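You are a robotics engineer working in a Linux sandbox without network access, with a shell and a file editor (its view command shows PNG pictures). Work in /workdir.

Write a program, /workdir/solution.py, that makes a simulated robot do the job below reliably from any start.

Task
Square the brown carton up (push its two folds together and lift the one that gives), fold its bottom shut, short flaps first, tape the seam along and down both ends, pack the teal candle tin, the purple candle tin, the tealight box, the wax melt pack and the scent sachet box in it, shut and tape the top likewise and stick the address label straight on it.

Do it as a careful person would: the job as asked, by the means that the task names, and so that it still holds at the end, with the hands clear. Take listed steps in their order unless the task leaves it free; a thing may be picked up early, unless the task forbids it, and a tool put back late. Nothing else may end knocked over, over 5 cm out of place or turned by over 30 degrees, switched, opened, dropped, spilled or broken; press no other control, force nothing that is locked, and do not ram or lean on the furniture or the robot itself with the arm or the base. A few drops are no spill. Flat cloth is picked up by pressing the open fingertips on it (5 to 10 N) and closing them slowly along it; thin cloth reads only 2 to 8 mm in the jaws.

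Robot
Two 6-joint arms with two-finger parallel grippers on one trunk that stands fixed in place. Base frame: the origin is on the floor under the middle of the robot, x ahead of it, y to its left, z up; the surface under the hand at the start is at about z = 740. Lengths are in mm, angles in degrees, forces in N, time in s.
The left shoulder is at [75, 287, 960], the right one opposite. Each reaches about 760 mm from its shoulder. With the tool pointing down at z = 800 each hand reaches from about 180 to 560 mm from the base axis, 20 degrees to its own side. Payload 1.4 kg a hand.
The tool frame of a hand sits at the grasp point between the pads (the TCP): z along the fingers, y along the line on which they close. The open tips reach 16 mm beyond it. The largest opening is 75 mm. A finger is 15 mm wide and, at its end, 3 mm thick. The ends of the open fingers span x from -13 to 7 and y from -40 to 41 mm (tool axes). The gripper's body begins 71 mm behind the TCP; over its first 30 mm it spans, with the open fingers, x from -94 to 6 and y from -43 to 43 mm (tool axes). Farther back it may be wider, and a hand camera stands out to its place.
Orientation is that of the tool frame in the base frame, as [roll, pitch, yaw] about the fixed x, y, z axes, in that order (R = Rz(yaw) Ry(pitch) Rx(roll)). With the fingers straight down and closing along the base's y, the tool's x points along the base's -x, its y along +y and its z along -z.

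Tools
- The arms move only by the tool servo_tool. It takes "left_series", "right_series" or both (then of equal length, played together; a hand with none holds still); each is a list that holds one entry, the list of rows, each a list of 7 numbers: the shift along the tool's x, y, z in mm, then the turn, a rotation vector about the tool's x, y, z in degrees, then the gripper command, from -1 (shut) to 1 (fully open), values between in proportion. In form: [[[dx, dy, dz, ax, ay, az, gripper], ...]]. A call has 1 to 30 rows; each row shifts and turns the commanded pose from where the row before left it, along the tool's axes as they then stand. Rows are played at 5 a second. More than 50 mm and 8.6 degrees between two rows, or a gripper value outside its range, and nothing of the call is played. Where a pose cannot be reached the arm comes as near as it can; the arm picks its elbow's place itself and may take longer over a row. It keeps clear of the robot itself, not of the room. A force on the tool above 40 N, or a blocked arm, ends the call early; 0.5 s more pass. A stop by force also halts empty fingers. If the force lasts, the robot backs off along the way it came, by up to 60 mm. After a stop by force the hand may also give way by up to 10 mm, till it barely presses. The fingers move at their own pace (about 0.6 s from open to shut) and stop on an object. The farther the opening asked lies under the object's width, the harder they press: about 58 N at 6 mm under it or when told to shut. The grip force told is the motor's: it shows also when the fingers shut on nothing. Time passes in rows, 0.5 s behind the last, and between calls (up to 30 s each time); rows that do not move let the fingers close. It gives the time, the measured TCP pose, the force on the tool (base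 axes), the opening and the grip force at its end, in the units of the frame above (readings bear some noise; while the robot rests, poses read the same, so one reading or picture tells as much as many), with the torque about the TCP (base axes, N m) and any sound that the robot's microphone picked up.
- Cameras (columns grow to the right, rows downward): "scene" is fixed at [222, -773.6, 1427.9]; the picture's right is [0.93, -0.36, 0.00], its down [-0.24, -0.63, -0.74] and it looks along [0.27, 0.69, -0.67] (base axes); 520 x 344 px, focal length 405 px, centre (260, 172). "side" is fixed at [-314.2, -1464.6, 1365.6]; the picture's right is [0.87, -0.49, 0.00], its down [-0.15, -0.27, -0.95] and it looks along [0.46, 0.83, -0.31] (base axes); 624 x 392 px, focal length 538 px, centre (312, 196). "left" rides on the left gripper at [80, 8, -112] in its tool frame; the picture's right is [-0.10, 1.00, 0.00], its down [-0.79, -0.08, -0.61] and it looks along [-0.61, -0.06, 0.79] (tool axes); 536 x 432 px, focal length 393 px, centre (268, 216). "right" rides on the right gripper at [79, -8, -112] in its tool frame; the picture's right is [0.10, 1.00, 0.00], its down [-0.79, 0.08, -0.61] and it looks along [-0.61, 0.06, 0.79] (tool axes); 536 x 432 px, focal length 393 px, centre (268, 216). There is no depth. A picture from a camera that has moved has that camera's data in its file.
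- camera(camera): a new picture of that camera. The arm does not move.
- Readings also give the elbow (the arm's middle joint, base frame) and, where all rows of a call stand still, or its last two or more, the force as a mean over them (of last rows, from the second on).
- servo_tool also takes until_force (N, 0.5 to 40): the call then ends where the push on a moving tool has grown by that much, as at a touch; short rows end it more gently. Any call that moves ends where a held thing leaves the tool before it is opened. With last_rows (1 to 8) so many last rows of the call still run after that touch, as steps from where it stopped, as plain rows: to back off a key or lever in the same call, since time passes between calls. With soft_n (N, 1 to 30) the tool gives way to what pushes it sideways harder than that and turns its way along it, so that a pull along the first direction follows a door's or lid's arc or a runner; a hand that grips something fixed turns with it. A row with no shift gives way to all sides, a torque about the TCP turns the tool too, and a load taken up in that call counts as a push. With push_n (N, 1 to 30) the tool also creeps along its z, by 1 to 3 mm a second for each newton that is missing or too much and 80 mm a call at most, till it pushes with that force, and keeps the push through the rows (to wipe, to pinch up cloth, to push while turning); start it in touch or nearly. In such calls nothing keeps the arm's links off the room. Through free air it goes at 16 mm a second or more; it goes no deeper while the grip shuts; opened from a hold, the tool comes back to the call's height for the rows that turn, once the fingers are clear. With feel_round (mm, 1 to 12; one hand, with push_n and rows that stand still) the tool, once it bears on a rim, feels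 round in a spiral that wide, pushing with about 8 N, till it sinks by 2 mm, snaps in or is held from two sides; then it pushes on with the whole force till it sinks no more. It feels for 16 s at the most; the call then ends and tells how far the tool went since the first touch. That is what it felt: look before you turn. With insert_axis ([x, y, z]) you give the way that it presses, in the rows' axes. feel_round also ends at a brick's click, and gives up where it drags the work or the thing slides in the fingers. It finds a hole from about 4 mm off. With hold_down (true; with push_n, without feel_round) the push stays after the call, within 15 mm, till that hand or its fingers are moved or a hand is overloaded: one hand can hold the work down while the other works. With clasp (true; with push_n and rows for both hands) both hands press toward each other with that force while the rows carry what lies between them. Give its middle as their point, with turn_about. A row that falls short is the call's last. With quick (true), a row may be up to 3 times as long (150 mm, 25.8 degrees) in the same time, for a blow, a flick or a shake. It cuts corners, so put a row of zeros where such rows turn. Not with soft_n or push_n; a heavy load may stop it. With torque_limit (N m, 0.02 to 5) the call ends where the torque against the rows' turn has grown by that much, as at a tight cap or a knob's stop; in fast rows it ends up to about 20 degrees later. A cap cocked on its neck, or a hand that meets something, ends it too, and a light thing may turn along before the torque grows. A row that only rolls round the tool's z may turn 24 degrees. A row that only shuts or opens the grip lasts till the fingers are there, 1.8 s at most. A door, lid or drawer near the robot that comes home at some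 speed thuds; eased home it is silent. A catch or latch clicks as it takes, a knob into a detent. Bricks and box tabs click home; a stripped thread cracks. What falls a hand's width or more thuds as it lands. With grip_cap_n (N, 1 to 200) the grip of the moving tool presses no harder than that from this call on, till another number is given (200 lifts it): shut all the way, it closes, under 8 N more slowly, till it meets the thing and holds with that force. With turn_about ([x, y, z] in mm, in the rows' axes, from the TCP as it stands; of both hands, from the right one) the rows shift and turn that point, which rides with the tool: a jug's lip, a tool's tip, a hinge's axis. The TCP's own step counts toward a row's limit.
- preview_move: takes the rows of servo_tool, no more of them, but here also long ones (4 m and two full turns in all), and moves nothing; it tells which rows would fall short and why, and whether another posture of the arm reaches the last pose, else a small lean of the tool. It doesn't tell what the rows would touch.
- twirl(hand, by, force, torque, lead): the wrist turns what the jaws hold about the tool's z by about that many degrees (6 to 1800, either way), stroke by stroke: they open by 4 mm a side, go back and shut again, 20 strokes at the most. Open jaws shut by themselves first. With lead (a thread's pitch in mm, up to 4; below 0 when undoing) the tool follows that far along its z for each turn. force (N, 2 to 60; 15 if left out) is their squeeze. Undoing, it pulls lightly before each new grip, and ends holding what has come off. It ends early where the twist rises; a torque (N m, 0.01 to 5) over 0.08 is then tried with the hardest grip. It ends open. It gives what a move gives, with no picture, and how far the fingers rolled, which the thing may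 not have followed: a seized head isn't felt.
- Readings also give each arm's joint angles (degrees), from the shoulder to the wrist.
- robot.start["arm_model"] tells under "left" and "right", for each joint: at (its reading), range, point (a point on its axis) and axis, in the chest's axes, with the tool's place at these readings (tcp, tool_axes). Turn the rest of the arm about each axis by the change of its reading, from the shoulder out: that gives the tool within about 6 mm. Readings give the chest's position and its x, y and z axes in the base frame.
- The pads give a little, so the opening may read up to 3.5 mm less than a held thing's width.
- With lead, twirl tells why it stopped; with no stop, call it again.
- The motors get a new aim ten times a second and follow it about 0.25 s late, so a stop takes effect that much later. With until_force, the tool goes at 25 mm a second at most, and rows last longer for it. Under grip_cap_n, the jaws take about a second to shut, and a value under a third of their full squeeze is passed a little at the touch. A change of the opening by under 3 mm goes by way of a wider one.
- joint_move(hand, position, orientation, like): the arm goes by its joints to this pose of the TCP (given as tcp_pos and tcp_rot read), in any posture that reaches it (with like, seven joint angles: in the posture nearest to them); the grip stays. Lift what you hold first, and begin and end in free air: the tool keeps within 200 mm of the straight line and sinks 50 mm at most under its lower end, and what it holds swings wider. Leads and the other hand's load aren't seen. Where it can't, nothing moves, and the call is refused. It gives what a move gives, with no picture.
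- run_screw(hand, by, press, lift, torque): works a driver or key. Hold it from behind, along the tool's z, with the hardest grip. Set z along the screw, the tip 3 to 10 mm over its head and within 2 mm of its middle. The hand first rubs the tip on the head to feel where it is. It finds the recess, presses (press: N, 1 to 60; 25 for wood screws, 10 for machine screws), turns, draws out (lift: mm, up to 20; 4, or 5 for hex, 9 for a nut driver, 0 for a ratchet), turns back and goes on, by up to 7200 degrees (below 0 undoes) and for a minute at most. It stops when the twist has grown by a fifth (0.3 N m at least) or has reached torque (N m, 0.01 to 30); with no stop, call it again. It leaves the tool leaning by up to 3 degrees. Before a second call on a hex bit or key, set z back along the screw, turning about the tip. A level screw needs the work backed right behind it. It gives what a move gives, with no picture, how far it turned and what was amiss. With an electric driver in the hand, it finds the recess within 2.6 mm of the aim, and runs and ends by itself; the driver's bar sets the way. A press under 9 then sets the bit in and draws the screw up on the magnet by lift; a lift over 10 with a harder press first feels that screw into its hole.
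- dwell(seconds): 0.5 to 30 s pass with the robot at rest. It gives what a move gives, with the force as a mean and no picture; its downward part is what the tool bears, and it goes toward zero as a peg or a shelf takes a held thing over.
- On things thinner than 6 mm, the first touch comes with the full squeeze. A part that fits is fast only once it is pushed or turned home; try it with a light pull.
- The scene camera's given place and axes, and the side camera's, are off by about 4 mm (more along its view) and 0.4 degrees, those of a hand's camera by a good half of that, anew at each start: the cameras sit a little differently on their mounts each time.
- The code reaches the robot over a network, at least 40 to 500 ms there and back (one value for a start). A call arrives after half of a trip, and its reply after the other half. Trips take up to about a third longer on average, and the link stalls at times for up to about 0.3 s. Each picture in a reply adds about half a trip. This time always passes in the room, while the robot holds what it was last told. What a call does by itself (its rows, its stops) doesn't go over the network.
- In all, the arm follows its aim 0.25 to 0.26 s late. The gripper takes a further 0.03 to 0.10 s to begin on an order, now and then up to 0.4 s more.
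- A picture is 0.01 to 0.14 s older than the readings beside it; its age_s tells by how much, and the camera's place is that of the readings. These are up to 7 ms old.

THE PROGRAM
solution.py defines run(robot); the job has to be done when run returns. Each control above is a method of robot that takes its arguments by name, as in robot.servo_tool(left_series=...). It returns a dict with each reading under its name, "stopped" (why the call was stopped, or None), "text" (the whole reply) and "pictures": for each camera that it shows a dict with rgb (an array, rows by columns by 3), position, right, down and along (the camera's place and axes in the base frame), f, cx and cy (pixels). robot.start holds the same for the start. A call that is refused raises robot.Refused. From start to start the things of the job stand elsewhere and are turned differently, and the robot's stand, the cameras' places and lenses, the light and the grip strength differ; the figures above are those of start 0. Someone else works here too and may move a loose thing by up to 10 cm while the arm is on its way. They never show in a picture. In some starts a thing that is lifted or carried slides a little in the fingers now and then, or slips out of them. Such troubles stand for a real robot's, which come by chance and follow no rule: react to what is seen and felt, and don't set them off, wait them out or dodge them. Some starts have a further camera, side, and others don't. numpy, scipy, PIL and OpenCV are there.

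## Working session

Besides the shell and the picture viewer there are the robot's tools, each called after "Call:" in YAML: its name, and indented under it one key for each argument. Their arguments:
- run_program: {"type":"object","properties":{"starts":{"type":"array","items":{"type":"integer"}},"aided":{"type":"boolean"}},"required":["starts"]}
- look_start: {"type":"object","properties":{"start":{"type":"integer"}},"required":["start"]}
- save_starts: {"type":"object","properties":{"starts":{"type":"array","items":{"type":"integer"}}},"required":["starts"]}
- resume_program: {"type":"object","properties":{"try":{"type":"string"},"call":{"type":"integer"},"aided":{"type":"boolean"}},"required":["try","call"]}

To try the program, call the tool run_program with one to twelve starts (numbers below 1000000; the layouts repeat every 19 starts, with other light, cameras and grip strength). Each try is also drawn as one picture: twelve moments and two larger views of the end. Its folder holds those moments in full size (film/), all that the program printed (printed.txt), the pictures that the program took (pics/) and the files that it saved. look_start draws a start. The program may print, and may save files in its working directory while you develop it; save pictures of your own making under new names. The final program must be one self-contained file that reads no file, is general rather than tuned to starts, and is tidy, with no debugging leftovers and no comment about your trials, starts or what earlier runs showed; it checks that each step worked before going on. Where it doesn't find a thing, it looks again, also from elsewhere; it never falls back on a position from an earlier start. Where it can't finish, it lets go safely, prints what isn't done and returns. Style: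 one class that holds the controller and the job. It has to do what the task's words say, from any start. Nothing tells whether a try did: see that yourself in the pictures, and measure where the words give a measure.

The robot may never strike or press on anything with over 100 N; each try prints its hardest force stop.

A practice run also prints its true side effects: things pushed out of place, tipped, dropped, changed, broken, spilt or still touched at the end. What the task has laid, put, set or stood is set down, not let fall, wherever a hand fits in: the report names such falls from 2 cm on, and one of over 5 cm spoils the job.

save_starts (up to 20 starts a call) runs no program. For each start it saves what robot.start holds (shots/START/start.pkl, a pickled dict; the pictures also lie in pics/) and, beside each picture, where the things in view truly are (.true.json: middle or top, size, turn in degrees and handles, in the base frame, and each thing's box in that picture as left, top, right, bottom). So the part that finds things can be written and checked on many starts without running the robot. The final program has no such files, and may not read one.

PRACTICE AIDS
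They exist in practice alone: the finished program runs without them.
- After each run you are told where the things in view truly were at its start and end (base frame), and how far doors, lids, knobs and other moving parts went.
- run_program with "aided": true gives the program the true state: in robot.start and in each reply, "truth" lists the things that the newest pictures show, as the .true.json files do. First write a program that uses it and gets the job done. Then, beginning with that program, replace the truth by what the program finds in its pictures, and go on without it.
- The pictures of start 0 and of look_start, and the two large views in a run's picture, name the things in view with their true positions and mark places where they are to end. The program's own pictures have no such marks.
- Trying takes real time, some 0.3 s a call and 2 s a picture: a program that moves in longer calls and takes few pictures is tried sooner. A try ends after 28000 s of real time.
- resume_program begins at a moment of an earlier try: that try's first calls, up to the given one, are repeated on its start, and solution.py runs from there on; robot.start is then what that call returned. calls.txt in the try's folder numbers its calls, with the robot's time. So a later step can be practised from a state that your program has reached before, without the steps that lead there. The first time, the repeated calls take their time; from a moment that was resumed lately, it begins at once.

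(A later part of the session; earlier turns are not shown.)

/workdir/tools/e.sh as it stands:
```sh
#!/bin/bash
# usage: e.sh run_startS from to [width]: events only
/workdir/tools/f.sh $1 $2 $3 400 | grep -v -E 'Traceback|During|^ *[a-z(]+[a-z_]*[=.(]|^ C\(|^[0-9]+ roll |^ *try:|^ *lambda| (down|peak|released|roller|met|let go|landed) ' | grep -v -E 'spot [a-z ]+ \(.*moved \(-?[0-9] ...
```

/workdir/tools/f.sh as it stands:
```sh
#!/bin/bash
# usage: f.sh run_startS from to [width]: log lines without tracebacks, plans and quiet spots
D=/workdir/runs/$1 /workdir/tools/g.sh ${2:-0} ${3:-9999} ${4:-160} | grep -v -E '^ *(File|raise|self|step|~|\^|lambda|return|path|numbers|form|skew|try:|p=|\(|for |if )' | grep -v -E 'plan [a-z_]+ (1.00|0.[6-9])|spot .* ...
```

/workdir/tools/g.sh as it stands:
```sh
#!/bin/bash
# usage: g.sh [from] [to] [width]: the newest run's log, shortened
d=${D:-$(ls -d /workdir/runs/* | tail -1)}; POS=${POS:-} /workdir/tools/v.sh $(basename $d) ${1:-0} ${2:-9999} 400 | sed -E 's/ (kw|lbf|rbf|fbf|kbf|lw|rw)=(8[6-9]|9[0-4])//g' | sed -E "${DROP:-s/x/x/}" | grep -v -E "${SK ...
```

```bash
cd /workdir; cat src/h_job.py; sed -n 1,215p src/f_carton.py
```

```text
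    # The job

    def locate(self):
        """Takes the hands out of the way and finds the carton. While its flaps are open, it may have gone skew."""
        for hand in HANDS:
            self.park(hand)
        agreed = self.spot(CARTON, [self.look('scene')])
        if self.form in (TUBE, UPENDED) and agreed < 0.72:
            self.inspect(self.form)
        elif not agreed:
            self.seek(CARTON)

    def bring(self, goal, height=0, leeway=1):
        """Takes the carton to a place, unless it is about there. A squared one is clasped at this height."""
        for tries in range(5):
            self.locate()
            if (np.abs(self.places[CARTON] - goal) < vec(12, 15, 3) * (leeway + tries / 2)).all():
                return
            if height:
                self.shove(goal, [(0, height + rise) for rise in (1.5, *[5.5] * 6, 2.5)])
            else:
                self.drag(goal)
        raise Failed('the carton could not be brought to its place')

    def prepare(self):
        self.survey()
        self.lay_out()
        self.log('layout', self.front, self.flat, self.work, self.final, self.places[CARTON], self.places[LABEL], self.places[GUN])

    def square_up(self):
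        self.clear_zone()
        for _ in range(5):
            self.bring(self.flat)
            if self.square():
                scene = self.look('scene')
                if not self.spot(CARTON, [scene], 0.8):
                    self.shapes[CARTON], self.form = SHAPES[CARTON], None
                    if self.spot(CARTON, [scene], 0.8):
                        continue
                    self.inspect(TUBE)
                return
        raise Failed('the carton does not open')

    def upend(self):
        """Stands the carton on its top flaps and sees to it that its walls are square."""
        for _ in range(7):
            if self.form == TUBE and self.skew > 18:
                self.reopen()
            elif self.form == TUBE:
                self.stand_up(TUBE, UPENDED)
            elif abs(self.skew) > 8:
                self.true_up(self.skew)
            elif (np.abs(self.places[CARTON] - self.work) > (45, 55, 12)).any():
                self.bring(self.work, 0.55 * self.top, 2)
            else:
                return
            self.inspect(UPENDED, TUBE)
        raise Failed('the carton could not be stood up square')

    def seal(self, place):
        for _ in range(5):
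            self.bring_gun(self.ready)
            self.bring(place, 0.55 * self.top)
            try:
                self.tape()
            except (Slipped, Failed):
                self.log('trouble', __import__('traceback').format_exc(limit=-2))
                self.regain_gun()
                continue
            if self.taped():
                return
        raise Failed('the tape does not cover the seam')

    def right_way_up(self):
        """Tips the carton on its side and stands it on its taped bottom. It may swing on to that by itself."""
        for _ in range(6):
            if self.form == LYING:
                self.stand_up(LYING, UPRIGHT)
            else:
                self.bring(self.work, 0.55 * self.top)
                self.shove(self.work, TIPPING)
            if self.inspect(LYING, SEALED) == SEALED and self.contrasts()[0].mean() < 0.12:
                self.reshape(UPRIGHT)
                self.bring(self.work, 0.55 * self.top, 3)
                return
        raise Failed('the carton could not be stood on its bottom')

    def tidy_up(self):
        if self.gun_home is not None:
            self.bring_gun(self.gun_home)
        for hand in HANDS:
            self.park(hand)

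    def back_off(self):
        """Puts what the hands hold back where it lay, and takes them out of the way."""
        if self.weight['right'] is not None:
            self.regain_gun()
        self.holding.clear()
        for hand in HANDS:
            if self.held[hand] is not None:
                name, pose = self.taken
                if self.width(hand) > 5:
                    self.settle_over(hand, pose, 50)
                    self.put(hand, name, pose)
                    self.note(name, self.places[name])
                self.lose(hand, name)
            self.free(hand)
        for hand in HANDS:
            self.park(hand)

    def attempt(self, step, *arguments):
        """Does a step. Returns what went wrong, or None."""
        try:
            step(*arguments)
        except Exception as trouble:
            self.log('trouble', __import__('traceback').format_exc(limit=-4))
            return str(trouble) or type(trouble).__name__
        return None

    def work_through(self, first=0):
        """Does the steps in their order, each with up to three attempts."""
        steps = [('find the things', self.prepare),
                 ('square the carton', self.square_up),
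                 ('upend it', self.upend),
                 ("fold the bottom's short flaps and far flap", self.shut_bottom),
                 ("fold the bottom's near flap", self.fold_long, (0, 90), (-6, 55), 50),
                 ('tape the bottom', lambda: self.seal(self.work)),
                 ('stand the carton upright', self.right_way_up),
                 *((f'pack the {name}', self.pack, name) for name in GOODS),
                 ("fold the top's short flaps and near flap", self.shut_top),
                 ("fold the top's far flap", self.fold_long, (90, 0), (55, -6), 50),
                 ('tape the top', lambda: self.seal(self.final)),
                 ('lay the label on', self.stick_label),
                 ('press it down straight', self.smooth_label),
                 ('put the tape gun back', self.tidy_up)]
        for k, (_, *step) in enumerate(steps):
            if k < first: continue
            for _ in range(3):
                trouble = self.attempt(*step)
                if not trouble:
                    break
                self.attempt(self.back_off)
            else:
                self.attempt(self.tidy_up)
                print(f'Gave up: {trouble}. Not done:', '; '.join(what for what, *_ in steps[k:]))
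                return
            self.save(__import__('aid').STEPS[k])
        print('The job is done.')

    # Flaps

    def folding(self, short, ends, radii, asides, stances=STANCES, offset=0):
        """Takes the free hands to two opposite flaps. Returns their paths for folding them.

        For the left and the right flap there are the angle to which it goes and the finger's distance
        from its crease. asides is the range for where along the creases the hands push, the left one with an offset.
        """
        shares = np.concatenate([[0, 0], np.linspace(0, 1, 9)])
        inward = min(ends) >= 0
        gaps = vec(35, 20, *[4] * 9) * (1 if inward else -1)
        angles = np.outer(ends, shares)

        def make(aside, *stances):
            paths = {}
            for k, hand in enumerate(HANDS):
                outward = rz(self.places[CARTON][2] + 90 * short + 90 * SIDE[hand])
                flap = outward @ ry(-angles[k])
                hinge = self.on_carton(0, 0, -4 * short) + outward[:, 0] * (HALF_LONG if short else HALF_WIDE)
                tips = hinge + radii[k] * flap[..., 2] + gaps[:, None] * flap[..., 0]
                tips[0] += (100 - radii[k]) * UP
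                lean = outward @ ry(stances[6 + k] * (0.5 - shares) * (ends[k] > 0)) @ outward.T
                paths[hand] = at_tip(tips + (SIDE[hand] * aside[..., None] + offset * (k == 0)) * outward[:, 1],
                                     lean @ tool(*stances[3 * k:3 * k + 3]))
            return {hand: path for hand, path in paths.items() if hand not in self.holding}

        def touched():
            return standing_blocks(self.places[CARTON], self.top,
                                   *((tuple(angles), 0) if short else (90 * inward, tuple(angles[::-1]))))

        self.blocks[CARTON] = standing_blocks(self.places[CARTON], self.top, 90 * (inward and not short))
        return spelled(make, self.approach(CARTON, make, [asides, *stances] + [(-20, 10, 70)] * 2,
                                           lambda: self.obstacles(CARTON), touched, None))

    def fold(self, paths, backer=None):
        """Folds flaps along their paths, or a long one while a hand backs the carton.

        Cuts the paths off where the hands got to. Tells whether the flaps resisted to the end, and by how much
        the fingertips missed their ends, as they do when a flap jams and the carton gives way instead.
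        """
        self.play({hand: path[1:3] for hand, path in paths.items()}, step=15)
        folders = {hand: path[3:] for hand, path in paths.items() if hand != backer}
        ends = {hand: tip_of(folders[hand][-1]) if hand in folders else self.tip(hand) for hand in HANDS}
        beside = {}
        if backer:
            inward = -SIDE[backer] * rz(self.places[CARTON][2])[:, 1]
            beside[backer] = [pushing(backer, pose, force * inward)
                              for pose, force in zip(paths[backer][3:], (4, 5.5, 5.5, 4.5, 3, 1.5, 0, 0))]
        efforts = self.follow(folders, 14, 0, beside)
        misses = [np.linalg.norm(ends[hand] - self.tip(hand)) for hand in HANDS]
        self.log('held', np.round(efforts, 1).T.tolist(), 'miss', np.round(misses))
        for path in paths.values():
            del path[3 + len(efforts):]
        return len(efforts) > 6 and np.mean(efforts[-3:], 0).min() > 2.2, sum(misses)

    def let_go(self, paths):
        self.play({hand: path[:0:-2] + path[:1] for hand, path in paths.items()}, step=15)
        self.holding -= set(paths)
        self.log('let go')

    def fold_short(self, width, pitches, ends, radii, asides, offset=0):
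        """Folds the short flaps in and holds them for a while. Returns the hands' paths.

        The left hand is open by this width. A long flap that leans in would bar the way; then both are bent out.
        """
        for _ in range(3):
            yaw = self.places[CARTON][2]
            self.grip.update(left=width, right=0)
            paths = self.folding(True, ends, radii, asides,
                                 [(yaw - 1, yaw, yaw + 1), pitches, (-1, 0, 1), *STANCES[3:]], offset)
            if self.fold(paths)[0]:
                self.wait(15)
                return paths
            self.let_go(paths)
            if len(paths['left']) < 7:
                self.flare()
        raise Failed('the short flaps could not be folded')

    def flare(self):
        """Bends both long flaps outward."""
        self.grip.update(left=0, right=0)
        paths = self.folding(False, (-36, -36), (62, 62), (-30, 0, 30))
        self.fold(paths)
        self.let_go(paths)

    def fold_long(self, ends, radii, folded, asides=(-30, 10, 45)):
        """Folds one long flap while the other hand backs the carton. Then the long flaps are folded this far."""
        if not self.holding:
            self.grip['left'] = 0
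        for _ in range(3):
            paths = self.folding(False, ends, radii, asides)
            held, miss = self.fold(paths, None if self.holding else HANDS[ends.index(0)])
            self.wait(8 if held and miss < 36 else 0.5)
            self.let_go(paths)
            if miss >= 36:
                break
            if held:
                self.reshape((153, self.top, folded))
                return
        raise Failed('a long flap could not be folded')

    def shut_bottom(self):
        """Folds the short flaps so far in that they spring back to level, and the far long flap over them.

        The left hand pushes with two fingers, which keeps the loose walls square.
        """
        self.let_go(self.fold_short(OPEN, (0, 25, 60), (152, 165), (48, 48), (-15, 0, 15)))
        self.fold_long((90, 0), (55, 18), (50, 0))

    def shut_top(self):
        """Folds the short flaps and the near long one over the goods.

        These leave the left short flap no room to be bent far in, so it is held till the near long flap is on it.
        The hand that holds it has its other finger behind the far wall, which backs the carton.
        """
        self.bring(self.work, 0.55 * self.top, 2)
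        paths = self.fold_short(60, (50, 65, 85), (100, 155), (36, 48), (-29, -28, -27), -30)
        self.holding.add('left')
        self.let_go({'right': paths.pop('right')})
        try:
            self.fold_long((0, 90), (0, 58), (0, 50), (35, 60, 80))
        finally:
            self.let_go(paths)

    # The tape gun

    def gun_pose(self, place, mount, height=0):
        """The pose in which a hand holds the gun that lies at a place.

        The mount tells where on the handle the hand grips, and its yaw and pitch against the gun.
        """
        along, yaw, pitch = mount
        return within(place, along, GUN_GRIP[1], GUN_HEIGHT + height), tool(place[2] + yaw, pitch)

    def handling(self, goal):
        """The maker of the paths for taking the gun and for laying it down at a goal, if there is one."""
        def make(*mount):
            places = np.repeat([self.places[GUN], self.places[GUN] if goal is None else goal], 2, 0).T
            return {'right': self.gun_pose(places, mount, vec(70, 0, 0, 60))}

        return make

    def take_gun(self, mounts, goal=None):
        """Takes the gun with a mount from these ranges, so that it can be laid down at the goal."""
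        self.mount = self.approach(GUN, self.handling(goal), mounts, lambda: self.obstacles('table', GUN),
                                   lambda: self.blocks['table'], 52, ['right'])
        if self.gun_home is None:
            self.gun_home = self.places[GUN]
        self.settle('right', self.gun_pose(self.places[GUN], self.mount, 50))
        self.descend('right', self.gun_pose(self.places[GUN], self.mount), 17)
        self.set_grip('right', 0, rest=2, grip_cap_n=200)
        self.log('gun', self.width('right'))
        if self.state['stopped'] or abs(self.width('right') - 22) > 2.5:
            raise Slipped
        grip, rot = vec(self.mount[0], *GUN_GRIP[1:]), tool(*self.mount[1:])
        self.held['right'] = np.column_stack([(GUN_BALLS[:, :3] - grip) @ rot, GUN_BALLS[:, 3]])
        self.weight['right'] = (GUN_CENTRE - grip) @ rot
        del self.blocks[GUN]
        self.shift('right', 60 * UP, step=20)

    def lay_gun(self, place):
        """Lays the gun down at a place."""
        down = self.gun_pose(place, self.mount)
        self.settle_over('right', down, 30)
        self.move('right', down, step=10)
        self.held['right'] = self.weight['right'] = None
        self.move('right', down)
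        self.set_grip('right', 52)
        self.shift('right', 70 * UP, step=20)
        self.note(GUN, place)

    def regain_gun(self):
        """Lets go of the carton, lays the gun down if the hand still has it, and finds it again."""
        if 'left' in self.holding:
            self.reshape((153, self.top, 50))
        self.holding.clear()
        self.free('left')
        self.park('left')
        if self.held['right'] is not None and self.width('right') > 5:
            self.free('right')
            self.lay_gun(self.places[GUN])
        self.held['right'] = self.weight['right'] = None
        self.set_grip('right', 52)
        self.free('right')
        self.seek(GUN)

    def bring_gun(self, goal):
        """Lays the gun at a place, unless it is there. One that lies far out is drawn in, one askew turned in stages."""
        for tries in range(10):
            turned = wrap(goal[2] - self.places[GUN][2])
            if np.linalg.norm((goal - self.places[GUN])[:2]) < 22 + 2 * tries and abs(turned) < 5 + tries:
                return
            choices = [(goal, 0, 1), (goal, 180, 1)]
            if self.reach(GUN) < 480 or tries > 4:
                halfway = vec(*self.ready[:2], self.places[GUN][2] + np.clip(turned, -60, 60))
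                choices += [(place, yaw, 25) for place in (goal, halfway) for yaw in (0, 180)]
            for place, yaw, play in choices:
                mounts = [(-125, -58, -57), (yaw - play, yaw, yaw + play), (-25, -10, 20) if yaw else (5, 15, 52)]
                if self.plan(self.handling(place), mounts, self.obstacles('table', GUN), self.blocks['table'], 52)[1] > -0.1:
                    break
            else:
                self.draw_in('right', GUN)
                continue
            try:
                self.take_gun(mounts, place)
                self.lay_gun(place)
                if not self.spot(GUN, [self.look('right')]):
                    self.seek(GUN)
            except Slipped:
                self.regain_gun()
        raise Failed('the tape gun could not be laid in its place')

    def taping(self, along, height, lean, push=0, press=0):
        """The aim that has the gun's roller at this point of the seam, where it exerts these forces."""
```

```bash
cd /workdir; tools/e.sh 108_start83 1060 1400 190 | head -70; cat src/g_label.py
```

```text
 sound 1067 snap
1069 taped C(521 -166 792)y-65t90 G(367 -7 926)t90 c(-37 36 26)y80t0 c(20 38 25)y29t6 ftf=90 ktf=90 ltf=90 s(-14 36 56)y2t0 w(-52 -11 30)y-7t90
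1088 tape contrast [40 38 38 38 37 38 38 38 39 40 39 39 41] [42 39 39 39 39 39 39] [33 34 33 34 33 33 33] C(521 -166 792)y-65t90 c(-37 36 26)y80t0 c(20 38 25)y29t6 ftf=90 ktf=90 rtf=90 s(-14
##### tape2 call 1088 t 2175.6
1101 pinch 0.0 C(521 -166 792)y-65t90 FEEDER(11 8 0) c(-37 36 26)y80t0 c(20 38 25)y29t6 ftf=90 ltf=90 rtf=90 s(-14 36 56)y2t0 w(-52 -11 30)y-7t90
1108 hangs [ 0. 0. 0. 0. 45. 0.] 0.0 C(521 -166 792)y-65t90 FEEDER(11 8 0) c(-37 36 26)y80t0 c(20 38 25)y29t6 ftf=90 ktf=90 ltf=90 rtf=90 s(-14 36 56)y2t0 w(-52 -11 30)y-7t90
1111 spot label (692 -25 22) moved (14 13 -3) 0.89 1.42 err (-10 4 -0)
1126 pinch 11.8 C(521 -166 792)y-65t90 c(-37 36 26)y80t0 c(20 38 25)y29t6 ftf=90 ktf=90 ltf=90 s(-14 36 56)y2t0 w(-52 -11 30)y-7t90
CAPPED

    # The label

    def pinching(self, place, height, turned, tilt, spin):
        """The pose of a hand that has the near end of the label between a finger above and one below."""
        rot = tool(place[2] + turned, 90 - tilt) @ rz(np.where(spin > 0, 90, -90))
        return at_tip(within(place, -32, 0, height), rot)

    def label_place(self, along, side):
        """A place for the label on the carton, beside the seam."""
        return *np.moveaxis(self.on_carton(along, np.where(side > 0, 35, -35), 0), -1, 0)[:2], self.places[CARTON][2]

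    def take_label(self):
        """Pinches the label's free end and peels it off. Returns the place that it is meant for, and the grip.

        Jaws that do not shut all the way have the feeder's bar between them as well, and grip anew farther back.
        """
        def make(along, side, *grip):
            pos, rot = self.pinching(self.places[LABEL], LABEL_HEIGHT + vec(12, 0, 70), *grip)
            pos = pos - np.outer((50, 0, 45), rz(self.places[LABEL][2])[:, 0])
            end = self.pinching(self.label_place(along, side), self.top + vec(70, 9), *grip)
            return {'left': (np.concatenate([pos, end[0]], 1),
                             np.concatenate([np.repeat(rot, 3, 1), np.repeat(end[1], 2, 1)], 1))}

        if not self.spot(LABEL, [self.peek('left', within(self.places[LABEL], 0, 0, LABEL_HEIGHT), 300)]):
            self.seek(LABEL)
        numbers = self.approach(LABEL, make, [(-42, -30, 0), (-1, 0, 1), (-45, 0, 45), (10, 20, 35), (-1, 0, 1)],
                                lambda: self.obstacles(LABEL, CARTON),
                                lambda: self.blocks[LABEL] + self.blocks[CARTON], 30)
        before, grasp, lifted, *_ = spelled(make, numbers)['left']
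        self.settle('left', before)
        for back in range(0, 20, 4):
            self.settle('left', shifted(grasp, -back * rz(self.places[LABEL][2])[:, 0]), step=15)
            self.set_grip('left', 0, rest=2, grip_cap_n=200)
            self.log('pinch', self.width('left'))
            if self.width('left') < 1.8:
                break
            self.set_grip('left', 30)
        self.move('left', lifted, step=8)
        return self.label_place(*numbers[:2]), numbers[2:]

    def aim_label(self, place, grip):
        """Holds the label over its place and looks whether it hangs from the fingers. Returns the pose that lays it.

        Returns None if the label has stayed on its feeder.
        """
        down = self.pinching(place, self.top + 9, *grip)
        self.settle_over('left', down, 65)
        self.holding.add('left')
        pinch = self.tip('left')

        def shape(numbers):
            *shift, yaw, droop, roll = numbers
            return [prism(102, 62, 0, 1, (33, 0)) @ (rz(place[2] + yaw) @ ry(droop) @ rx(roll)).T + pinch + shift]

        views = [self.peek('right', within(place, 0, 0, self.top + 50), 300, (10, 20, 0))]
        numbers = fit(views, 'white', shape, vec(0, 0, 0, 0, grip[1] + 10, 0), (30, 12, 5))
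        agreed = match(views, 'white', shape(numbers))[0]
        self.log('hangs', numbers.round(1), round(agreed, 2))
        for view in views: cv2.imwrite(f's{view.call:03d}_{view.name}.jpg', __import__('aid').draw(view, [shape(numbers)]))
        if agreed < 0.45:
            before = self.places[LABEL]
            view = self.peek('right', within(before, 0, 0, LABEL_HEIGHT), 450)
            if self.spot(LABEL, [view, self.look('scene')]) and np.abs(self.places[LABEL] - before).max() < 40:
                return None
            self.note(LABEL, before)
        return down

    def lay_label(self, place, down):
        """Lays the label down. The right hand presses on its far end while the left one lets go."""
        def make(*stance):
            return {'right': at_tip(within(place, 28, 0, self.top + vec(60, 3)), tool(*stance))}

        self.settle('left', shifted(down, 60 * UP))
        self.move('left', down, step=8)
        numbers = self.approach(CARTON, make, [(-30, 30, 110), (-10, 15, 45), (-20, 0, 50)],
                                lambda: self.obstacles(CARTON), lambda: self.blocks[CARTON], 0)
        above, press = spelled(make, numbers)['right']
        self.move('right', press, pushing('right', press, -12 * UP), step=10)
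        self.grip['left'] = 14
        self.shift('left', 7 * UP, rest=3)
        self.shift('left', -60 * rz(place[2])[:, 0], step=6)
        self.holding.clear()
        self.move('right', press, above, step=15)
        self.park('left')

    def find_label(self, place):
        """Finds the label on the carton, near a place."""
        parts = [prism(102, 62, self.top + CARD, self.top + CARD + 1)]
        for stance in ((0, 15, 0), (50, 25, 0)):
            views = [self.peek('right', within(place, 0, 0, self.top), 330, stance)]
            found = fit(views, 'white', lambda place: placed(parts, place), vec(*place), (30, 12, 5))
            self.log('label', (found - place).round(1), np.round(match(views, 'white', placed(parts, found)), 2))
            if match(views, 'white', placed(parts, found))[0] > 0.6:
                return found
        raise Failed('the label is not on the carton')

    def stick_label(self):
        """Takes the label from its feeder and lays it on the carton."""
        for _ in range(3):
            self.locate()
            self.label, grip = self.take_label()
            down = self.aim_label(self.label, grip)
            if down:
                self.lay_label(self.label, down)
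                return
            self.holding.clear()
        raise Failed('the label could not be taken')

    def smooth_label(self):
        """Dabs the whole label down with the right hand's open fingertips, and checks that it lies straight."""
        place = self.find_label(self.label)
        for width in (24, 70):
            self.grip['right'] = width
            for across in (-19, 0, 19):
                pose = at_tip(within(place, 0, across, self.top + 3), tool(place[2] + 90, 10))
                self.travel('right', shifted(pose, 20 * UP))
                self.move('right', pose, pushing('right', pose, -14 * UP), pose, shifted(pose, 20 * UP), step=10)
        self.log('smoothed')
        self.shift('right', 60 * UP)
        if abs(self.find_label(place)[2] - self.label[2]) > 10:
            raise Failed('the label is askew')
```

```bash
cd /workdir; sed -n 95,300p src/e_square.py
```

```text
        """Takes the lying carton by its upper near flap and stands it at the place of work, that end up."""
        tilts = vec(0, 0, 0, 10, 20, 32, 44, 56, 68, 80, 90, 90, 90)
        turns = tilts + vec(18, 18, 18, 8, 0, 0, 1, 2, 3, 3, 3, 3, 3)
        lifts = vec(-15, -15, 0, 0, 6, *[14] * 6, 3, 3)
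        first, last = np.eye(13)[[0, -1], :, None]
        shares = np.clip((tilts - 20) / 60, 0, 1)

        def frames():
            start, end = (vec(*within(place, 0, across, 0)[:2], place[2])
                          for place, across in ((self.places[CARTON], before[0] / 2), (self.work, -HALF_WIDE)))
            edges = start[:, None] + np.outer(end - start, shares)
            return within(edges, 0, 0, lifts), rz(edges[2]), rz(edges[2]) @ rx(-tilts)

        def make(along, pitch, slant):
            edge, level, tilted = frames()
            flap = level @ rx(90 - turns)
            rot = flap @ tool(0, pitch)
            pinch = edge + tilted @ vec(151 * sin(self.skew), -after[1], 151 * cos(self.skew)) + 52 * flap[..., 2]
            pinch = pinch + (along[..., None] - first * slant[..., None]) * level[..., 0]
            return {'left': (pinch + 44 * first * flap[..., 2] - 75 * last * rot[..., 2], rot)}

        def touched():
            edge, _, tilted = frames()
            return [block(edge + tilted @ vec(0, 15 - before[0] / 2, 76), tilted, (107, before[0] / 2 - 15, 76))]

        ranges = [(-45, -10, 30), (10, 35, 58), (0, 35, 60)]
        for leeway in (2, 0.7):
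            if self.plan(make, ranges, self.obstacles(CARTON), touched(), OPEN)[1] < 0.2 * leeway:
                self.bring(self.work, 15, leeway)
                self.inspect(before)
        path = spelled(make, self.approach(CARTON, make, ranges, lambda: self.obstacles(CARTON), touched, OPEN))['left']
        outward = path[2][1].T @ rz(self.places[CARTON][2]) @ vec(0, -10, 0)
        self.settle('left', path[0])
        self.move('left', path[1], step=15)
        for _ in range(3):
            self.move('left', path[2], step=15)
            self.set_grip('left', 0, rest=2, grip_cap_n=200)
            self.log('pinched', self.width('left'))
            if self.width('left') < 8:
                break
            self.set_grip('left', OPEN)
            path = [(pos + rot @ outward, rot) for pos, rot in path]
        if 1 < self.width('left') < 8:
            self.move('left', *path[3:11], step=20)
            self.settle('left', path[10])
            self.log('up')
            self.move('left', path[11], step=5)
            self.log('down')
            self.note(CARTON, self.work)
        self.set_grip('left', 50)
        self.shift('left', -75 * self.aim['left'][1][:, 2], step=20)

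    def true_up(self, skew):
        """Turns the standing carton's right end by its flap till the walls stay square. The left hand backs it."""
        farthest = -64 if skew > 0 else 2
        skews = np.concatenate([[skew], np.linspace(skew, farthest, 7), [farthest / 2, 0, 0]])
        heights, gaps = vec(102, 42, *[44] * 7, 42, 102), vec(35, 10, 6, 4, 2, 0, -2, -2, 2, 6, 35)
        front = -HALF_WIDE * cos(skews)

        def places():
            yaws = self.places[CARTON][2] + 0.5 * np.minimum(skews, 0) * (skew > 0)
            return *within((*self.on_carton(-30, front[0], 0)[:2], yaws), 30, -front, 0).T[:2], yaws

        def make(aside, pitch, *stance):
            ends = places()[2] + 90 - skews
            pinch = within(places(), HALF_LONG, 0, self.top + heights) + aside[..., None] * rz(ends)[..., 0]
            return {'left': at_tip(within(places(), -30, front - gaps, self.top - 10), tool(*stance)),
                    'right': (pinch, tool(ends, pitch))}

        def touched():
            return [block(within(places(), 0, front, 126), rz(places()[2]), (170, 2, 126))]

        ranges = [(-30, 0, 10), (-10, 35, 50), (-100, -45, 40), (5, 30, 65), (-10, 35, 70)]
        paths = spelled(make, self.approach(CARTON, make, ranges, lambda: self.obstacles(CARTON), touched, 0))
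        self.set_grip('right', 56)
        self.play({hand: path[1:2] for hand, path in paths.items()}, step=15)
        self.set_grip('right', 0, rest=2, grip_cap_n=200)
        self.log('pinched', self.width('right'))
        self.play({hand: path[2:8] for hand, path in paths.items()}, step=15)
        self.log('bent')
        self.wait(2)
        self.play({hand: path[8:10] for hand, path in paths.items()}, step=15)
        self.log('back')
        self.set_grip('right', 56)
        self.play({hand: path[10:] for hand, path in paths.items()}, step=20)

    def feel_level(self, poses):
        """Lowers hands to these poses and on till they touch. Returns how much higher that is."""
        self.play({hand: [shifted(pose, 9 * UP)] for hand, pose in poses.items()}, step=15)
        met = self.feel(dict.fromkeys(poses, -3 * UP), 9, 2)
        return {hand: (met[hand] - tip_of(pose))[2] if met else 0.0 for hand, pose in poses.items()}

    def slide(self, name, make, ranges, width, press):
        """Presses fingertips on a thing and draws it along. The paths begin and end over it.

        Tells whether the fingertips came down on it.
        """
        paths = spelled(make, self.approach(name, make, ranges, lambda: self.obstacles('table', name),
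                                            lambda: self.blocks['table'], width))
        levels = self.feel_level({hand: path[1] for hand, path in paths.items()})
        met = min(levels.values()) > -14
        if met:
            self.follow({hand: [shifted(pose, levels[hand] * UP) for pose in path[2:-1]]
                         for hand, path in paths.items()}, 8, press)
        self.log('dragged', len(paths), met)
        self.play({hand: [shifted(self.pose(hand), height * UP) for height in (3, 15, 60)] for hand in paths}, step=15)
        return met

    def draw_in(self, hand, name):
        """Draws a thing that lies too far out to be taken toward a hand's shoulder, as far as there is room."""
        def top():
            part = placed(self.shapes[name][1], self.places[name])[0]
            return vec(*part.mean(0)[:2], part[:, 2].max()) + beyond * rz(toward)[:, 0]

        def make(yaw, pitch, spin):
            tips = top() + np.outer(vec(0, 0, 0, 0.3, 0.65, 1, 1), way) + np.outer(vec(60, 0, 0, 0, 0, 0, 60), UP)
            return {hand: at_tip(tips, tool(yaw + np.zeros(7), pitch) @ rz(spin))}

        toward, beyond = heading(vec(*self.places[name][:2]) - (60, 300 * SIDE[hand])), 0
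        ways = -80 * rz(toward + vec(0, 15, -15, 30, -30, 45, -45, 60, -60))[..., 0]
        passed = (top() * (1, 1, 0) + (TABLE + 15) * UP) + ways[:, None] * vec(0.4, 0.7, 1)[:, None]
        room = np.minimum(clearance(passed, self.radius(name), self.obstacles('table', name)),
                          passed[:, -1, 0] - self.front - 2 * self.radius(name))
        way = ways[np.minimum(room, 10).argmax()]
        for beyond in (5, 17, -7):
            if self.slide(name, make, [(toward - 30, toward, toward + 30), (10, 35, 80), (-110, 0, 110)], 8, 8):
                self.note(name, self.places[name] + vec(*way[:2], 0))
                break
        if not self.spot(name, [self.look(hand)]):
            self.seek(name)

    def between(self, goal, shares):
        """The x, y and yaw of places on the carton's way to a goal."""
        return self.places[CARTON][:, None] + np.outer(goal - self.places[CARTON], shares)

    def drag(self, goal):
        """Presses fingertips on the flat carton and draws it to a place. Near there, both hands turn it."""
        way = goal - self.places[CARTON]
        shares, heights = vec(0, 0, 0, 0.15, 0.4, 0.7, 1, 1, 1), vec(70, *[9] * 7, 70)
        if abs(way[2]) > 3 and np.linalg.norm(way[:2]) < 70:
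            ranges = {'left': [(-160, -120, -90), (-45, 0, 45), (-110, -55, -20), (5, 30, 60)],
                      'right': [(60, 110, 160), (-45, 0, 45), (-50, 0, 90), (-10, 10, 50)]}
        else:
            ranges = {'right': [(-110, 0, 110), (-70, 0, 70), (-90, 0, 90), (-10, 10, 40)]}

        def make(*numbers):
            places = self.between(goal, shares)
            return {hand: at_tip(within(places, *numbers[4 * k:4 * k + 2], heights),
                                 tool(places[2] - goal[2] + numbers[4 * k + 2], numbers[4 * k + 3]))
                    for k, hand in enumerate(ranges)}

        self.slide(CARTON, make, sum(ranges.values(), []), OPEN if len(ranges) == 1 else 0, 12 / len(ranges))
        self.note(CARTON, goal)

    def shove(self, goal, clasps):
        """Clasps the squared carton at its ends and takes it to a place.

        clasps has eight stations of the fingertips on the way: across the carton and over the table.
        """
        across, heights = np.array(clasps, float)[[0, 0, *range(8), 7, 7]].T + [vec(*[0] * 12), vec(70, *[0] * 10, 60)]
        shares = vec(0, 0, 0, 0.2, 0.4, 0.6, 0.75, 0.9, 1, 1, 1, 1)
        out = HALF_LONG + vec(40, 20, *[3] * 8, 30, 45)

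        def make(*stances):
            places = self.between(goal, shares)
            return {hand: at_tip(within(places, -SIDE[hand] * out, across, heights),
                                 rz(places[2] + 90) @ rx(-SIDE[hand] * stances[3 * k])
                                 @ tool(*stances[3 * k + 1:3 * k + 3])) for k, hand in enumerate(HANDS)}

        def touched():
            places, top = self.between(goal, shares), self.shapes[CARTON][1][0][:, 2].max() + np.ptp(heights[1:-1])
            return [block(within(places, 0, 0, 0), rz(places[2]), (HALF_LONG, 150, top)), *self.blocks['table']]

        paths = spelled(make, self.approach(CARTON, make, [(20, 38, 65), (-45, 0, 45), (-25, 0, 55)] * 2,
                                            lambda: self.obstacles('table', CARTON), touched, 0))
        along = rz(self.between(goal, shares)[2])[..., 0]
        self.play({hand: paths[hand][1:2] for hand in HANDS}, step=15)
        met = self.feel({hand: 5 * SIDE[hand] * along[0] for hand in HANDS}, 8, 3.5)
        if not met:
            self.play({hand: paths[hand][1::-1] for hand in HANDS}, step=15)
            return
        offsets = {hand: (met[hand] - tip_of(paths[hand][2])) @ along[0] for hand in HANDS}
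        self.log('met', __import__('dev').f1(offsets.values()))
        spare = (offsets['right'] - offsets['left']) / 2
        aims = {}
        for hand in HANDS:
            shifts = offsets[hand] * (1 - shares) - SIDE[hand] * spare * shares
            paths[hand] = [shifted(pose, shift * way) for pose, shift, way in zip(paths[hand], shifts, along)]
            aims[hand] = [pushing(hand, pose, SIDE[hand] * 5.0 * way + 0.4 * UP)
                          for pose, way in zip(paths[hand], along)]
        if (self.play({hand: aims[hand][2:7] for hand in HANDS}, step=12, rest=4)
                or self.play({hand: aims[hand][7:10] for hand in HANDS}, step=12)):
            self.play({hand: [shifted(self.pose(hand), -SIDE[hand] * 35 * along[0] + height * UP) for height in (0, 60)]
                       for hand in HANDS}, step=15)
            return
        self.log('shoved', round(self.span() - 2 * HALF_LONG, 1))
        self.play({hand: paths[hand][9:] for hand in HANDS}, step=15)
        self.log('released')
        self.note(CARTON, goal)

    def span(self):
        return np.linalg.norm(self.tip('left') - self.tip('right'))

    def squeeze(self, left, right, force, down=6.0):
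        """Pushes the fingertips toward each other from these poses, the left ones also down on the table."""
        line = tip_of(right) - tip_of(left)
```

```bash
cd /workdir; tools/f.sh 108_start78 297 324 260 | cut -c1-260; sed -n 305,320p runs/108_start78/calls.txt; ls runs/108_start78/pics | awk -F_ '$1>=290 && $1<=325' | grep png; cat tools/aid.py | head -120
```

```text
297 inspect (153, 177, 0) [ 418.9 -260.8 -64. 15.2] [0.5 0.9 0.2 0.3 0.1 0.1] C(328 -272 866)y-65t90 rw=74
301 spot carton (413 -259 -65) moved (-6 1 -1) 0.96 0.47 err (9 1 1)
304 pinched 2.6 C(327 -268 867)y-65t90 kw=105 lw=75 rbf=-5 rw=75
305 bent C(323 -332 881)y-79t81 ftf=9 kw=45 lw=135 rw=135
307 back C(336 -293 866)y-67t89 rbf=-5
317 inspect (153, 177, 0) [ 453. -293.9 -63. -14.8] [0.1 0.1 0. 0.1 0. 0. ] C(465 -151 866)y-109t90
320 inspect (153, 177, 0) [ 539.1 -261.5 -58.4 -40.4] [0.1 0.1 0.1 0.1 0. 0. ] C(465 -151 866)y-109t90
323 inspect (253, 153, 90) [ 428.7 -262.8 -65.5 2.1] [0. 0.1 0.1 0.1 0. 0. ] C(465 -151 866)y-109t90
323 trouble Traceback (most recent call last):
packer.Failed: the carton does not have the form that it should have
 C(465 -151 866)y-109t90
305 590.0 s servo_tool
306 592.6 s dwell
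307 595.1 s servo_tool
308 596.6 s servo_tool
309 597.9 s servo_tool
310 609.4 s servo_tool
311 616.0 s servo_tool
312 618.1 s servo_tool
313 624.2 s servo_tool
314 624.4 s camera
315 630.2 s servo_tool
316 630.4 s camera
317 636.2 s servo_tool
318 640.4 s servo_tool
319 640.6 s camera
320 644.4 s servo_tool
290_left.png
292_scene.png
295_scene.png
305_scene.png
306_scene.png
308_left.png
310_scene.png
312_left.png
316_scene.pngcat: tools/aid.py: No such file or directory
```

```bash
cd /workdir; cat src/b_motion.py
```

```text
def gun_rotation(trail, lean):
    """The gun nose down, its nose leaning by this much toward the heading that it leaves the tape at."""
    return rz(trail) @ rx(90) @ rz(np.asarray(lean, float) - 90)


class Packer:
    """The controller and the job."""

    def __init__(self, robot):
        self.robot = robot
        self.state = robot.start
        self.error = {'left': np.zeros(12), 'right': np.zeros(12), 'scene': np.zeros(6)}
        self.command = {hand: self.reading(hand) for hand in HANDS}
        self.aim = dict(self.command)
        self.sag = {hand: np.zeros(3) for hand in HANDS}
        self.weight = dict.fromkeys(HANDS)
        self.grip = {hand: OPEN if self.width(hand) > OPEN - 5 else 0.0 for hand in HANDS}
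        self.held = dict.fromkeys(HANDS)
        self.holding = set()
        self.taken = None
        self.gun_home = None
        self.label = None
        self.seat = 5.3
        self.form = None
        self.grey = {}
        self.places = {}
        self.shapes = dict(SHAPES)
        self.random = np.random.default_rng(1)
        self.blocks = {'table': [block((500, 0, TABLE - 50), np.eye(3), (700, 1200, 50))],
                       'robot': [block(centre, np.eye(3), half) for centre, half in BODY]}

    # Readings

    def reading(self, hand):
        rot = Rotation.from_euler('xyz', self.state[hand + '_tcp_rot'], degrees=True).as_matrix()
        return vec(*self.state[hand + '_tcp_pos']), rot

    def pose(self, hand):
        return true_pose(hand, self.reading(hand), self.error[hand])

    def lag(self, hand):
        return tip_of(self.aim[hand]) - self.tip(hand)

    def tip(self, hand):
        return tip_of(self.pose(hand))

    def width(self, hand):
        return self.state[hand + '_grip_width']

    def joints(self, hand):
        return inverse(hand, self.pose(hand))

    def told(self, hand, joints):
        """What an arm's joints read in a posture; the robot keeps to its limits by these."""
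        error = self.error[hand]
        return inverse(hand, corrected(forward(hand, joints)[0], -error[6:])) - error[:6]

    def slack(self, hand, joints):
        """How far the nearest joint is from its end, or the hand's camera from its own upper arm."""
        (pos, rot), (shoulder, elbow, *_) = forward(hand, np.nan_to_num(joints))
        gaps = [np.linalg.norm(pos + rot @ CAMERA - shoulder - share * (elbow - shoulder), axis=-1)
                for share in (0, 0.25, 0.5)]
        return np.minimum(slack(self.told(hand, joints)), (np.min(gaps, 0) - 70) / 3)

    def force(self, hand):
        return vec(*self.state.get(hand + '_mean force', self.state[hand + '_wrist_force']))

    def effort(self, hand):
        """The push of the fingertips, told from how far they stay behind their aim.

        Along an axis on which the arm hardly gives, that tells more of friction than of force.
        """
        lever = levers(hand, self.joints(hand), self.tip(hand))
        gives, axes = np.linalg.eigh(1000 * lever.T @ (lever / STIFFNESS[:, None]))
        return axes @ (self.lag(hand) @ axes / np.maximum(gives, 0.55))

    # Motion

    def order(self, hand, aim):
        """What to tell a soft arm so that it comes to rest at its aim."""
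        if self.weight[hand] is not None:
            aim = loaded(hand, aim, (aim[0] + aim[1] @ self.weight[hand], GUN_WEIGHT * UP))
        return read_pose(hand, (aim[0] + self.sag[hand], aim[1]), self.error[hand])

    def play(self, paths, step=40.0, rest=0, **options):
        """Moves the hands together through their lists of aims. Returns why they stopped short, or None."""
        dense = {hand: [self.command[hand]] for hand in paths}
        for goals in zip(*paths.values()):
            goals = [self.order(hand, goal) for hand, goal in zip(paths, goals)]
            gaps = np.array([apart(dense[hand][-1], goal) for hand, goal in zip(paths, goals)])
            count = max(1, int(np.ceil((gaps / (step, min(8.0, step / 3))).max())))
            for hand, goal in zip(paths, goals):
                start = dense[hand][-1]
                dense[hand] += [blend(start, goal, (k + 1) / count) for k in range(count)]
        self.aim.update({hand: path[-1] for hand, path in paths.items()})
        rows = {}
        for hand, poses in dense.items():
            poses += poses[-1:] * rest
            rows[hand] = [[*(a[1].T @ (b[0] - a[0])).tolist(),
                           *Rotation.from_matrix(a[1].T @ b[1]).as_rotvec(degrees=True).tolist(),
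                           float(2 * self.grip[hand] / OPEN - 1)] for a, b in zip(poses, poses[1:])]
        count = len(next(iter(rows.values())))
        for first in range(0, count, 30):
            self.state = self.robot.servo_tool(
                **{hand + '_series': [rows[hand][first:first + 30]] for hand in rows}, **options)
            self.command.update({hand: dense[hand][min(first + 30, count)] for hand in paths})
            short = [hand for hand in paths if any(key.startswith(hand + ' hand out') for key in self.state)]
            for hand in HANDS if self.state['stopped'] else short:
                self.command[hand] = self.reading(hand)
            if self.state['stopped'] or short:
                self.aim.update({hand: self.pose(hand) for hand in (HANDS if self.state['stopped'] else paths)})
            if any(self.held[hand] is not None and self.width(hand) < 5 for hand in paths):
                raise Slipped
            if self.state['stopped'] or short:
                return self.state['stopped'] or 'out of reach'
        return None

    def move(self, hand, *poses, **options):
        return self.play({hand: poses}, **options)

    def shift(self, hand, offset, **options):
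        return self.move(hand, shifted(self.aim[hand], offset), **options)

    def follow(self, paths, limit, press=0, beside=None):
        """Leads fingertips along poses against what resists them, with up to this force.

        With press, they bear down with that force instead of keeping their height. beside has aims for another hand.
        Returns their efforts at the poses that they got to.
        """
        ways = vec(1, 1, not press)
        efforts = []
        for k, goals in enumerate(zip(*paths.values())):
            for _ in range(3):
                aims = {hand: [pushing(hand, goal, capped(ways * self.effort(hand), limit) - press * UP)]
                        for hand, goal in zip(paths, goals)}
                stopped = self.play({**aims, **{hand: [path[k]] for hand, path in (beside or {}).items()}}, step=10)
                behind = max(np.linalg.norm(ways * (tip_of(goal) - self.tip(hand))) for hand, goal in zip(paths, goals))
                if stopped or behind < 5:
                    break
            if stopped or behind > 25:
                break
            efforts.append([np.linalg.norm(self.effort(hand)) for hand in paths])
        return efforts

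    def descend(self, hand, pose, height):
        """Lowers open fingers round a thing, with a halt at this height to feel whether they have come down on it."""
        for goal in (shifted(pose, height * UP), pose):
            if self.move(hand, goal, step=15) or self.lag(hand)[2] < -7:
                self.log('landed', self.lag(hand))
                raise Slipped

    def feel(self, steps, count, give):
        """Moves hands by their steps until their fingertips stay behind by give. Returns where they met something."""
        lags = {hand: [] for hand in steps}
        met = {}
        for _ in range(count):
            moving = [hand for hand in steps if hand not in met]
            stopped = self.play({hand: [shifted(self.aim[hand], steps[hand])] for hand in moving})
            for hand in moving:
                way = steps[hand] / np.linalg.norm(steps[hand])
                lags[hand].append(self.lag(hand) @ way)
                behind = lags[hand][-1] - min(lags[hand])
                if stopped or behind > give:
                    met[hand] = self.tip(hand) - 0.45 * behind * way
                    self.sag[hand] += np.clip(min(lags[hand]), -3, 3) * way
                elif behind < 1.5:
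                    self.sag[hand] += 0.7 * (self.lag(hand) - lags[hand][-1] * way)
            if len(met) == len(steps):
                return met
        return None

    def wait(self, seconds):
        self.state = self.robot.dwell(seconds=seconds)

    def set_grip(self, hand, width, **options):
        self.grip[hand] = width
        self.move(hand, self.aim[hand], **options)

    def free(self, hand):
        """Takes the push off a hand and lifts it off what it touches."""
        pose = self.pose(hand)
        if apart(self.aim[hand], pose)[0] > 8 or self.room(hand, self.joints(hand)) < 10:
            self.move(hand, pose, shifted(pose, 80 * UP), step=15)

    def obstacles(self, *ignored):
        return [item for name, items in self.blocks.items() if name not in (*ignored, 'robot') for item in items]

    def hull(self, hand, joints, width=None):
        return hull(hand, joints, self.grip[hand] if width is None else width, self.held[hand])

    def gaps(self, postures, width=None):
        """How much nearer the arms may come to the body, and to each other. An arm with no posture stays as it is."""
        hulls = {hand: self.hull(hand, self.told(hand, postures[hand]), width) for hand in postures}
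        body = np.min([clearance(*balls, self.blocks['robot']) for balls in hulls.values()], 0)
        arms = spacing(*[hulls.get(hand) or self.hull(hand, self.told(hand, self.joints(hand))) for hand in HANDS])
        return np.nan_to_num(body) - BODY_GAP, np.nan_to_num(arms) - ARM_GAP

    def room(self, hand, joints):
        """For each posture, how far the arm stays from things, from the other arm and from its joints' ends."""
        return np.fmin.reduce([clearance(*self.hull(hand, joints), self.obstacles()), 4 * self.slack(hand, joints),
                               *self.gaps({hand: joints})])

    def route(self, hand, start, goal):
        """Joint postures that lead from start to goal clear of everything."""
        def line(first, second):
            count = int(np.abs((second - first) * LEVER).sum() / 15) + 2
            return first + (second - first) * np.linspace(0, 1, count)[:, None]

        def free(first, second):
            path = line(first, second)
            needed = np.minimum.reduce([np.full(len(path), float(wanted))] + [
                have - 2 + slope * np.abs((path - end) * LEVER).sum(-1) for end, have in ends])
            return (self.room(hand, path) >= needed).all()

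        ends = [(end, self.room(hand, end)) for end in (start, goal)]
        for wanted, slope in ((30, 0.15), (15, 0.15), (6, 0.15), (6, 0.05), (0, 0.015)):
            if free(start, goal):
                return line(start, goal)
            trees = [[[start]], [[goal]]]
            for attempt in range(250):
                grown, other = trees[attempt % 2], trees[1 - attempt % 2]
                branch = grown[self.random.integers(len(grown))]
                pos, rot = forward(hand, branch[-1])[0]
                node = inverse(hand, (pos + self.random.normal((0, 0, 50), 50), rot))
                if slack(node) < 3 or attempt % 3 == 2:
                    node = branch[-1] + self.random.normal(0, (15, 12, 12, 25, 25, 30))
                if not free(branch[-1], node):
                    continue
                grown.append(branch + [node])
                for twig in sorted(other, key=lambda twig: np.abs((twig[-1] - node) * LEVER).sum())[:2]:
                    if free(node, twig[-1]):
                        nodes = (branch + [node] + twig[::-1])[::1 if attempt % 2 == 0 else -1]
                        path = []
                        while len(nodes) > 1:
                            far = next(k for k in range(len(nodes) - 1, 0, -1)
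                                       if k == 1 or free(nodes[0], nodes[k]))
                            path.append(line(nodes[0], nodes[far]))
                            nodes = nodes[far:]
                        return np.vstack(path)
        raise Failed(f'the {hand} hand finds no free way')

    def travel(self, hand, goal, step=40.0):
        """Takes a hand through free air to a pose."""
        target = inverse(hand, goal)
        if self.slack(hand, target) < 0:
            raise Failed(f'the {hand} hand cannot reach where it has to go')
        for _ in range(3):
            start = inverse(hand, self.aim[hand])
            path = self.route(hand, start if slack(start) > 0 else self.joints(hand), target)
            poses = [self.aim[hand]]
            dense = list(zip(*forward(hand, path)[0]))
            for pose, following in zip(dense, dense[1:]):
                distance, angle = apart(poses[-1], following)
                if distance > step or angle > min(8.0, step / 3):
                    poses.append(pose)
            if not self.move(hand, *poses[1:], goal, step=step):
                self.sag[hand] = capped(self.sag[hand] + self.lag(hand), 10)
                return
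        raise Failed(f'the {hand} hand was stopped on its way')

    def rate(self, paths, solid, touched, width):
        """Marks for alternative paths, given for each hand as poses [alternative, moment].

        A mark of 1 means room enough; below 0 something is in the way. There are marks for the joints' ends,
        for the blocks and for the other arm. The fingers' ends may meet the touched blocks.
        """
        joints = {hand: inverse(hand, path) for hand, path in paths.items()}
        marks = [np.fmax(self.slack(hand, joints[hand]) / 12, -2 - stretch(hand, paths[hand]) / 200).min(-1)
                 for hand in paths]
        reach = np.min(marks, 0)
        able = reach > -1.5
        joints = {hand: angles[able] for hand, angles in joints.items()}
        rooms = [np.minimum(clearance(centres, radii, solid) / 15,
                            clearance(centres[..., -BEHIND:, :], radii[-BEHIND:], touched) / 10)
                 for centres, radii in (self.hull(hand, angles, width) for hand, angles in joints.items())]
        rooms += [gap / 15 for gap in self.gaps(joints, width)[:len(self.holding | set(paths))]]
        for room in rooms:
            marks.append(reach.copy())
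            marks[-1][able] = room.min(-1)
        return np.minimum(marks, 1)

    def plan(self, make, ranges, solid, touched=(), width=None):
        """Searches for the numbers with which make gives the paths that have the most room.

        Each range is (lowest, liked, highest). Returns the numbers and their lowest mark.
        """
        low, liked, high = np.array(ranges, float).T
        best = None
        for _ in range(3):
            numbers = np.vstack([liked, self.random.triangular(low, liked, high, (400, len(low)))])
            elite, scores = np.zeros((0, len(low))), np.zeros((0, 2))
            for attempt in range(20):
                marks = self.rate(make(*numbers.T[..., None]), solid, touched, width)
                cost = (((numbers - liked) / (high - low)) ** 2).sum(-1) * (1 if attempt < 4 else 0.4)
                scores = np.vstack([scores, np.stack([marks.min(0) + 0.3 * marks.sum(0) - cost, marks.min(0)], -1)])
                order = np.argsort(-scores[:, 0])[:24]
                elite, scores = np.vstack([elite, numbers])[order], scores[order]
                if attempt >= 3 and scores[0, 1] > 0.9:
                    break
                first, second, third = elite[self.random.integers(len(elite), size=(3, 90))]
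                numbers = first + 0.7 * (second - third) + self.random.normal(0, 0.02, first.shape) * (high - low)
                numbers = np.clip(numbers, low, high)
            if best is None or scores[0, 1] > best[1]:
                best = elite[0], scores[0, 1]
            if best[1] > 0.45 or len(low) < 5:
                break
        return best

    def gather(self, poses, width=0.0):
        """Takes one hand or both through free air to their poses."""
        if width is not None:
            self.grip.update(dict.fromkeys(poses, width))
        for hand in set(HANDS) - set(poses) - self.holding:
            self.park(hand)
        for hand in sorted(poses, key=lambda hand: -self.room(hand, inverse(hand, poses[hand]))):
            self.travel(hand, poses[hand])

    def settle(self, hand, goal, **options):
        """Moves a hand to a pose in free air and makes up for what it stays short of it."""
        self.move(hand, goal, **options)
        for _ in range(2):
            if np.linalg.norm(self.lag(hand)) > 1.5:
                self.sag[hand] = capped(self.sag[hand] + self.lag(hand), 12)
                self.move(hand, goal)
```

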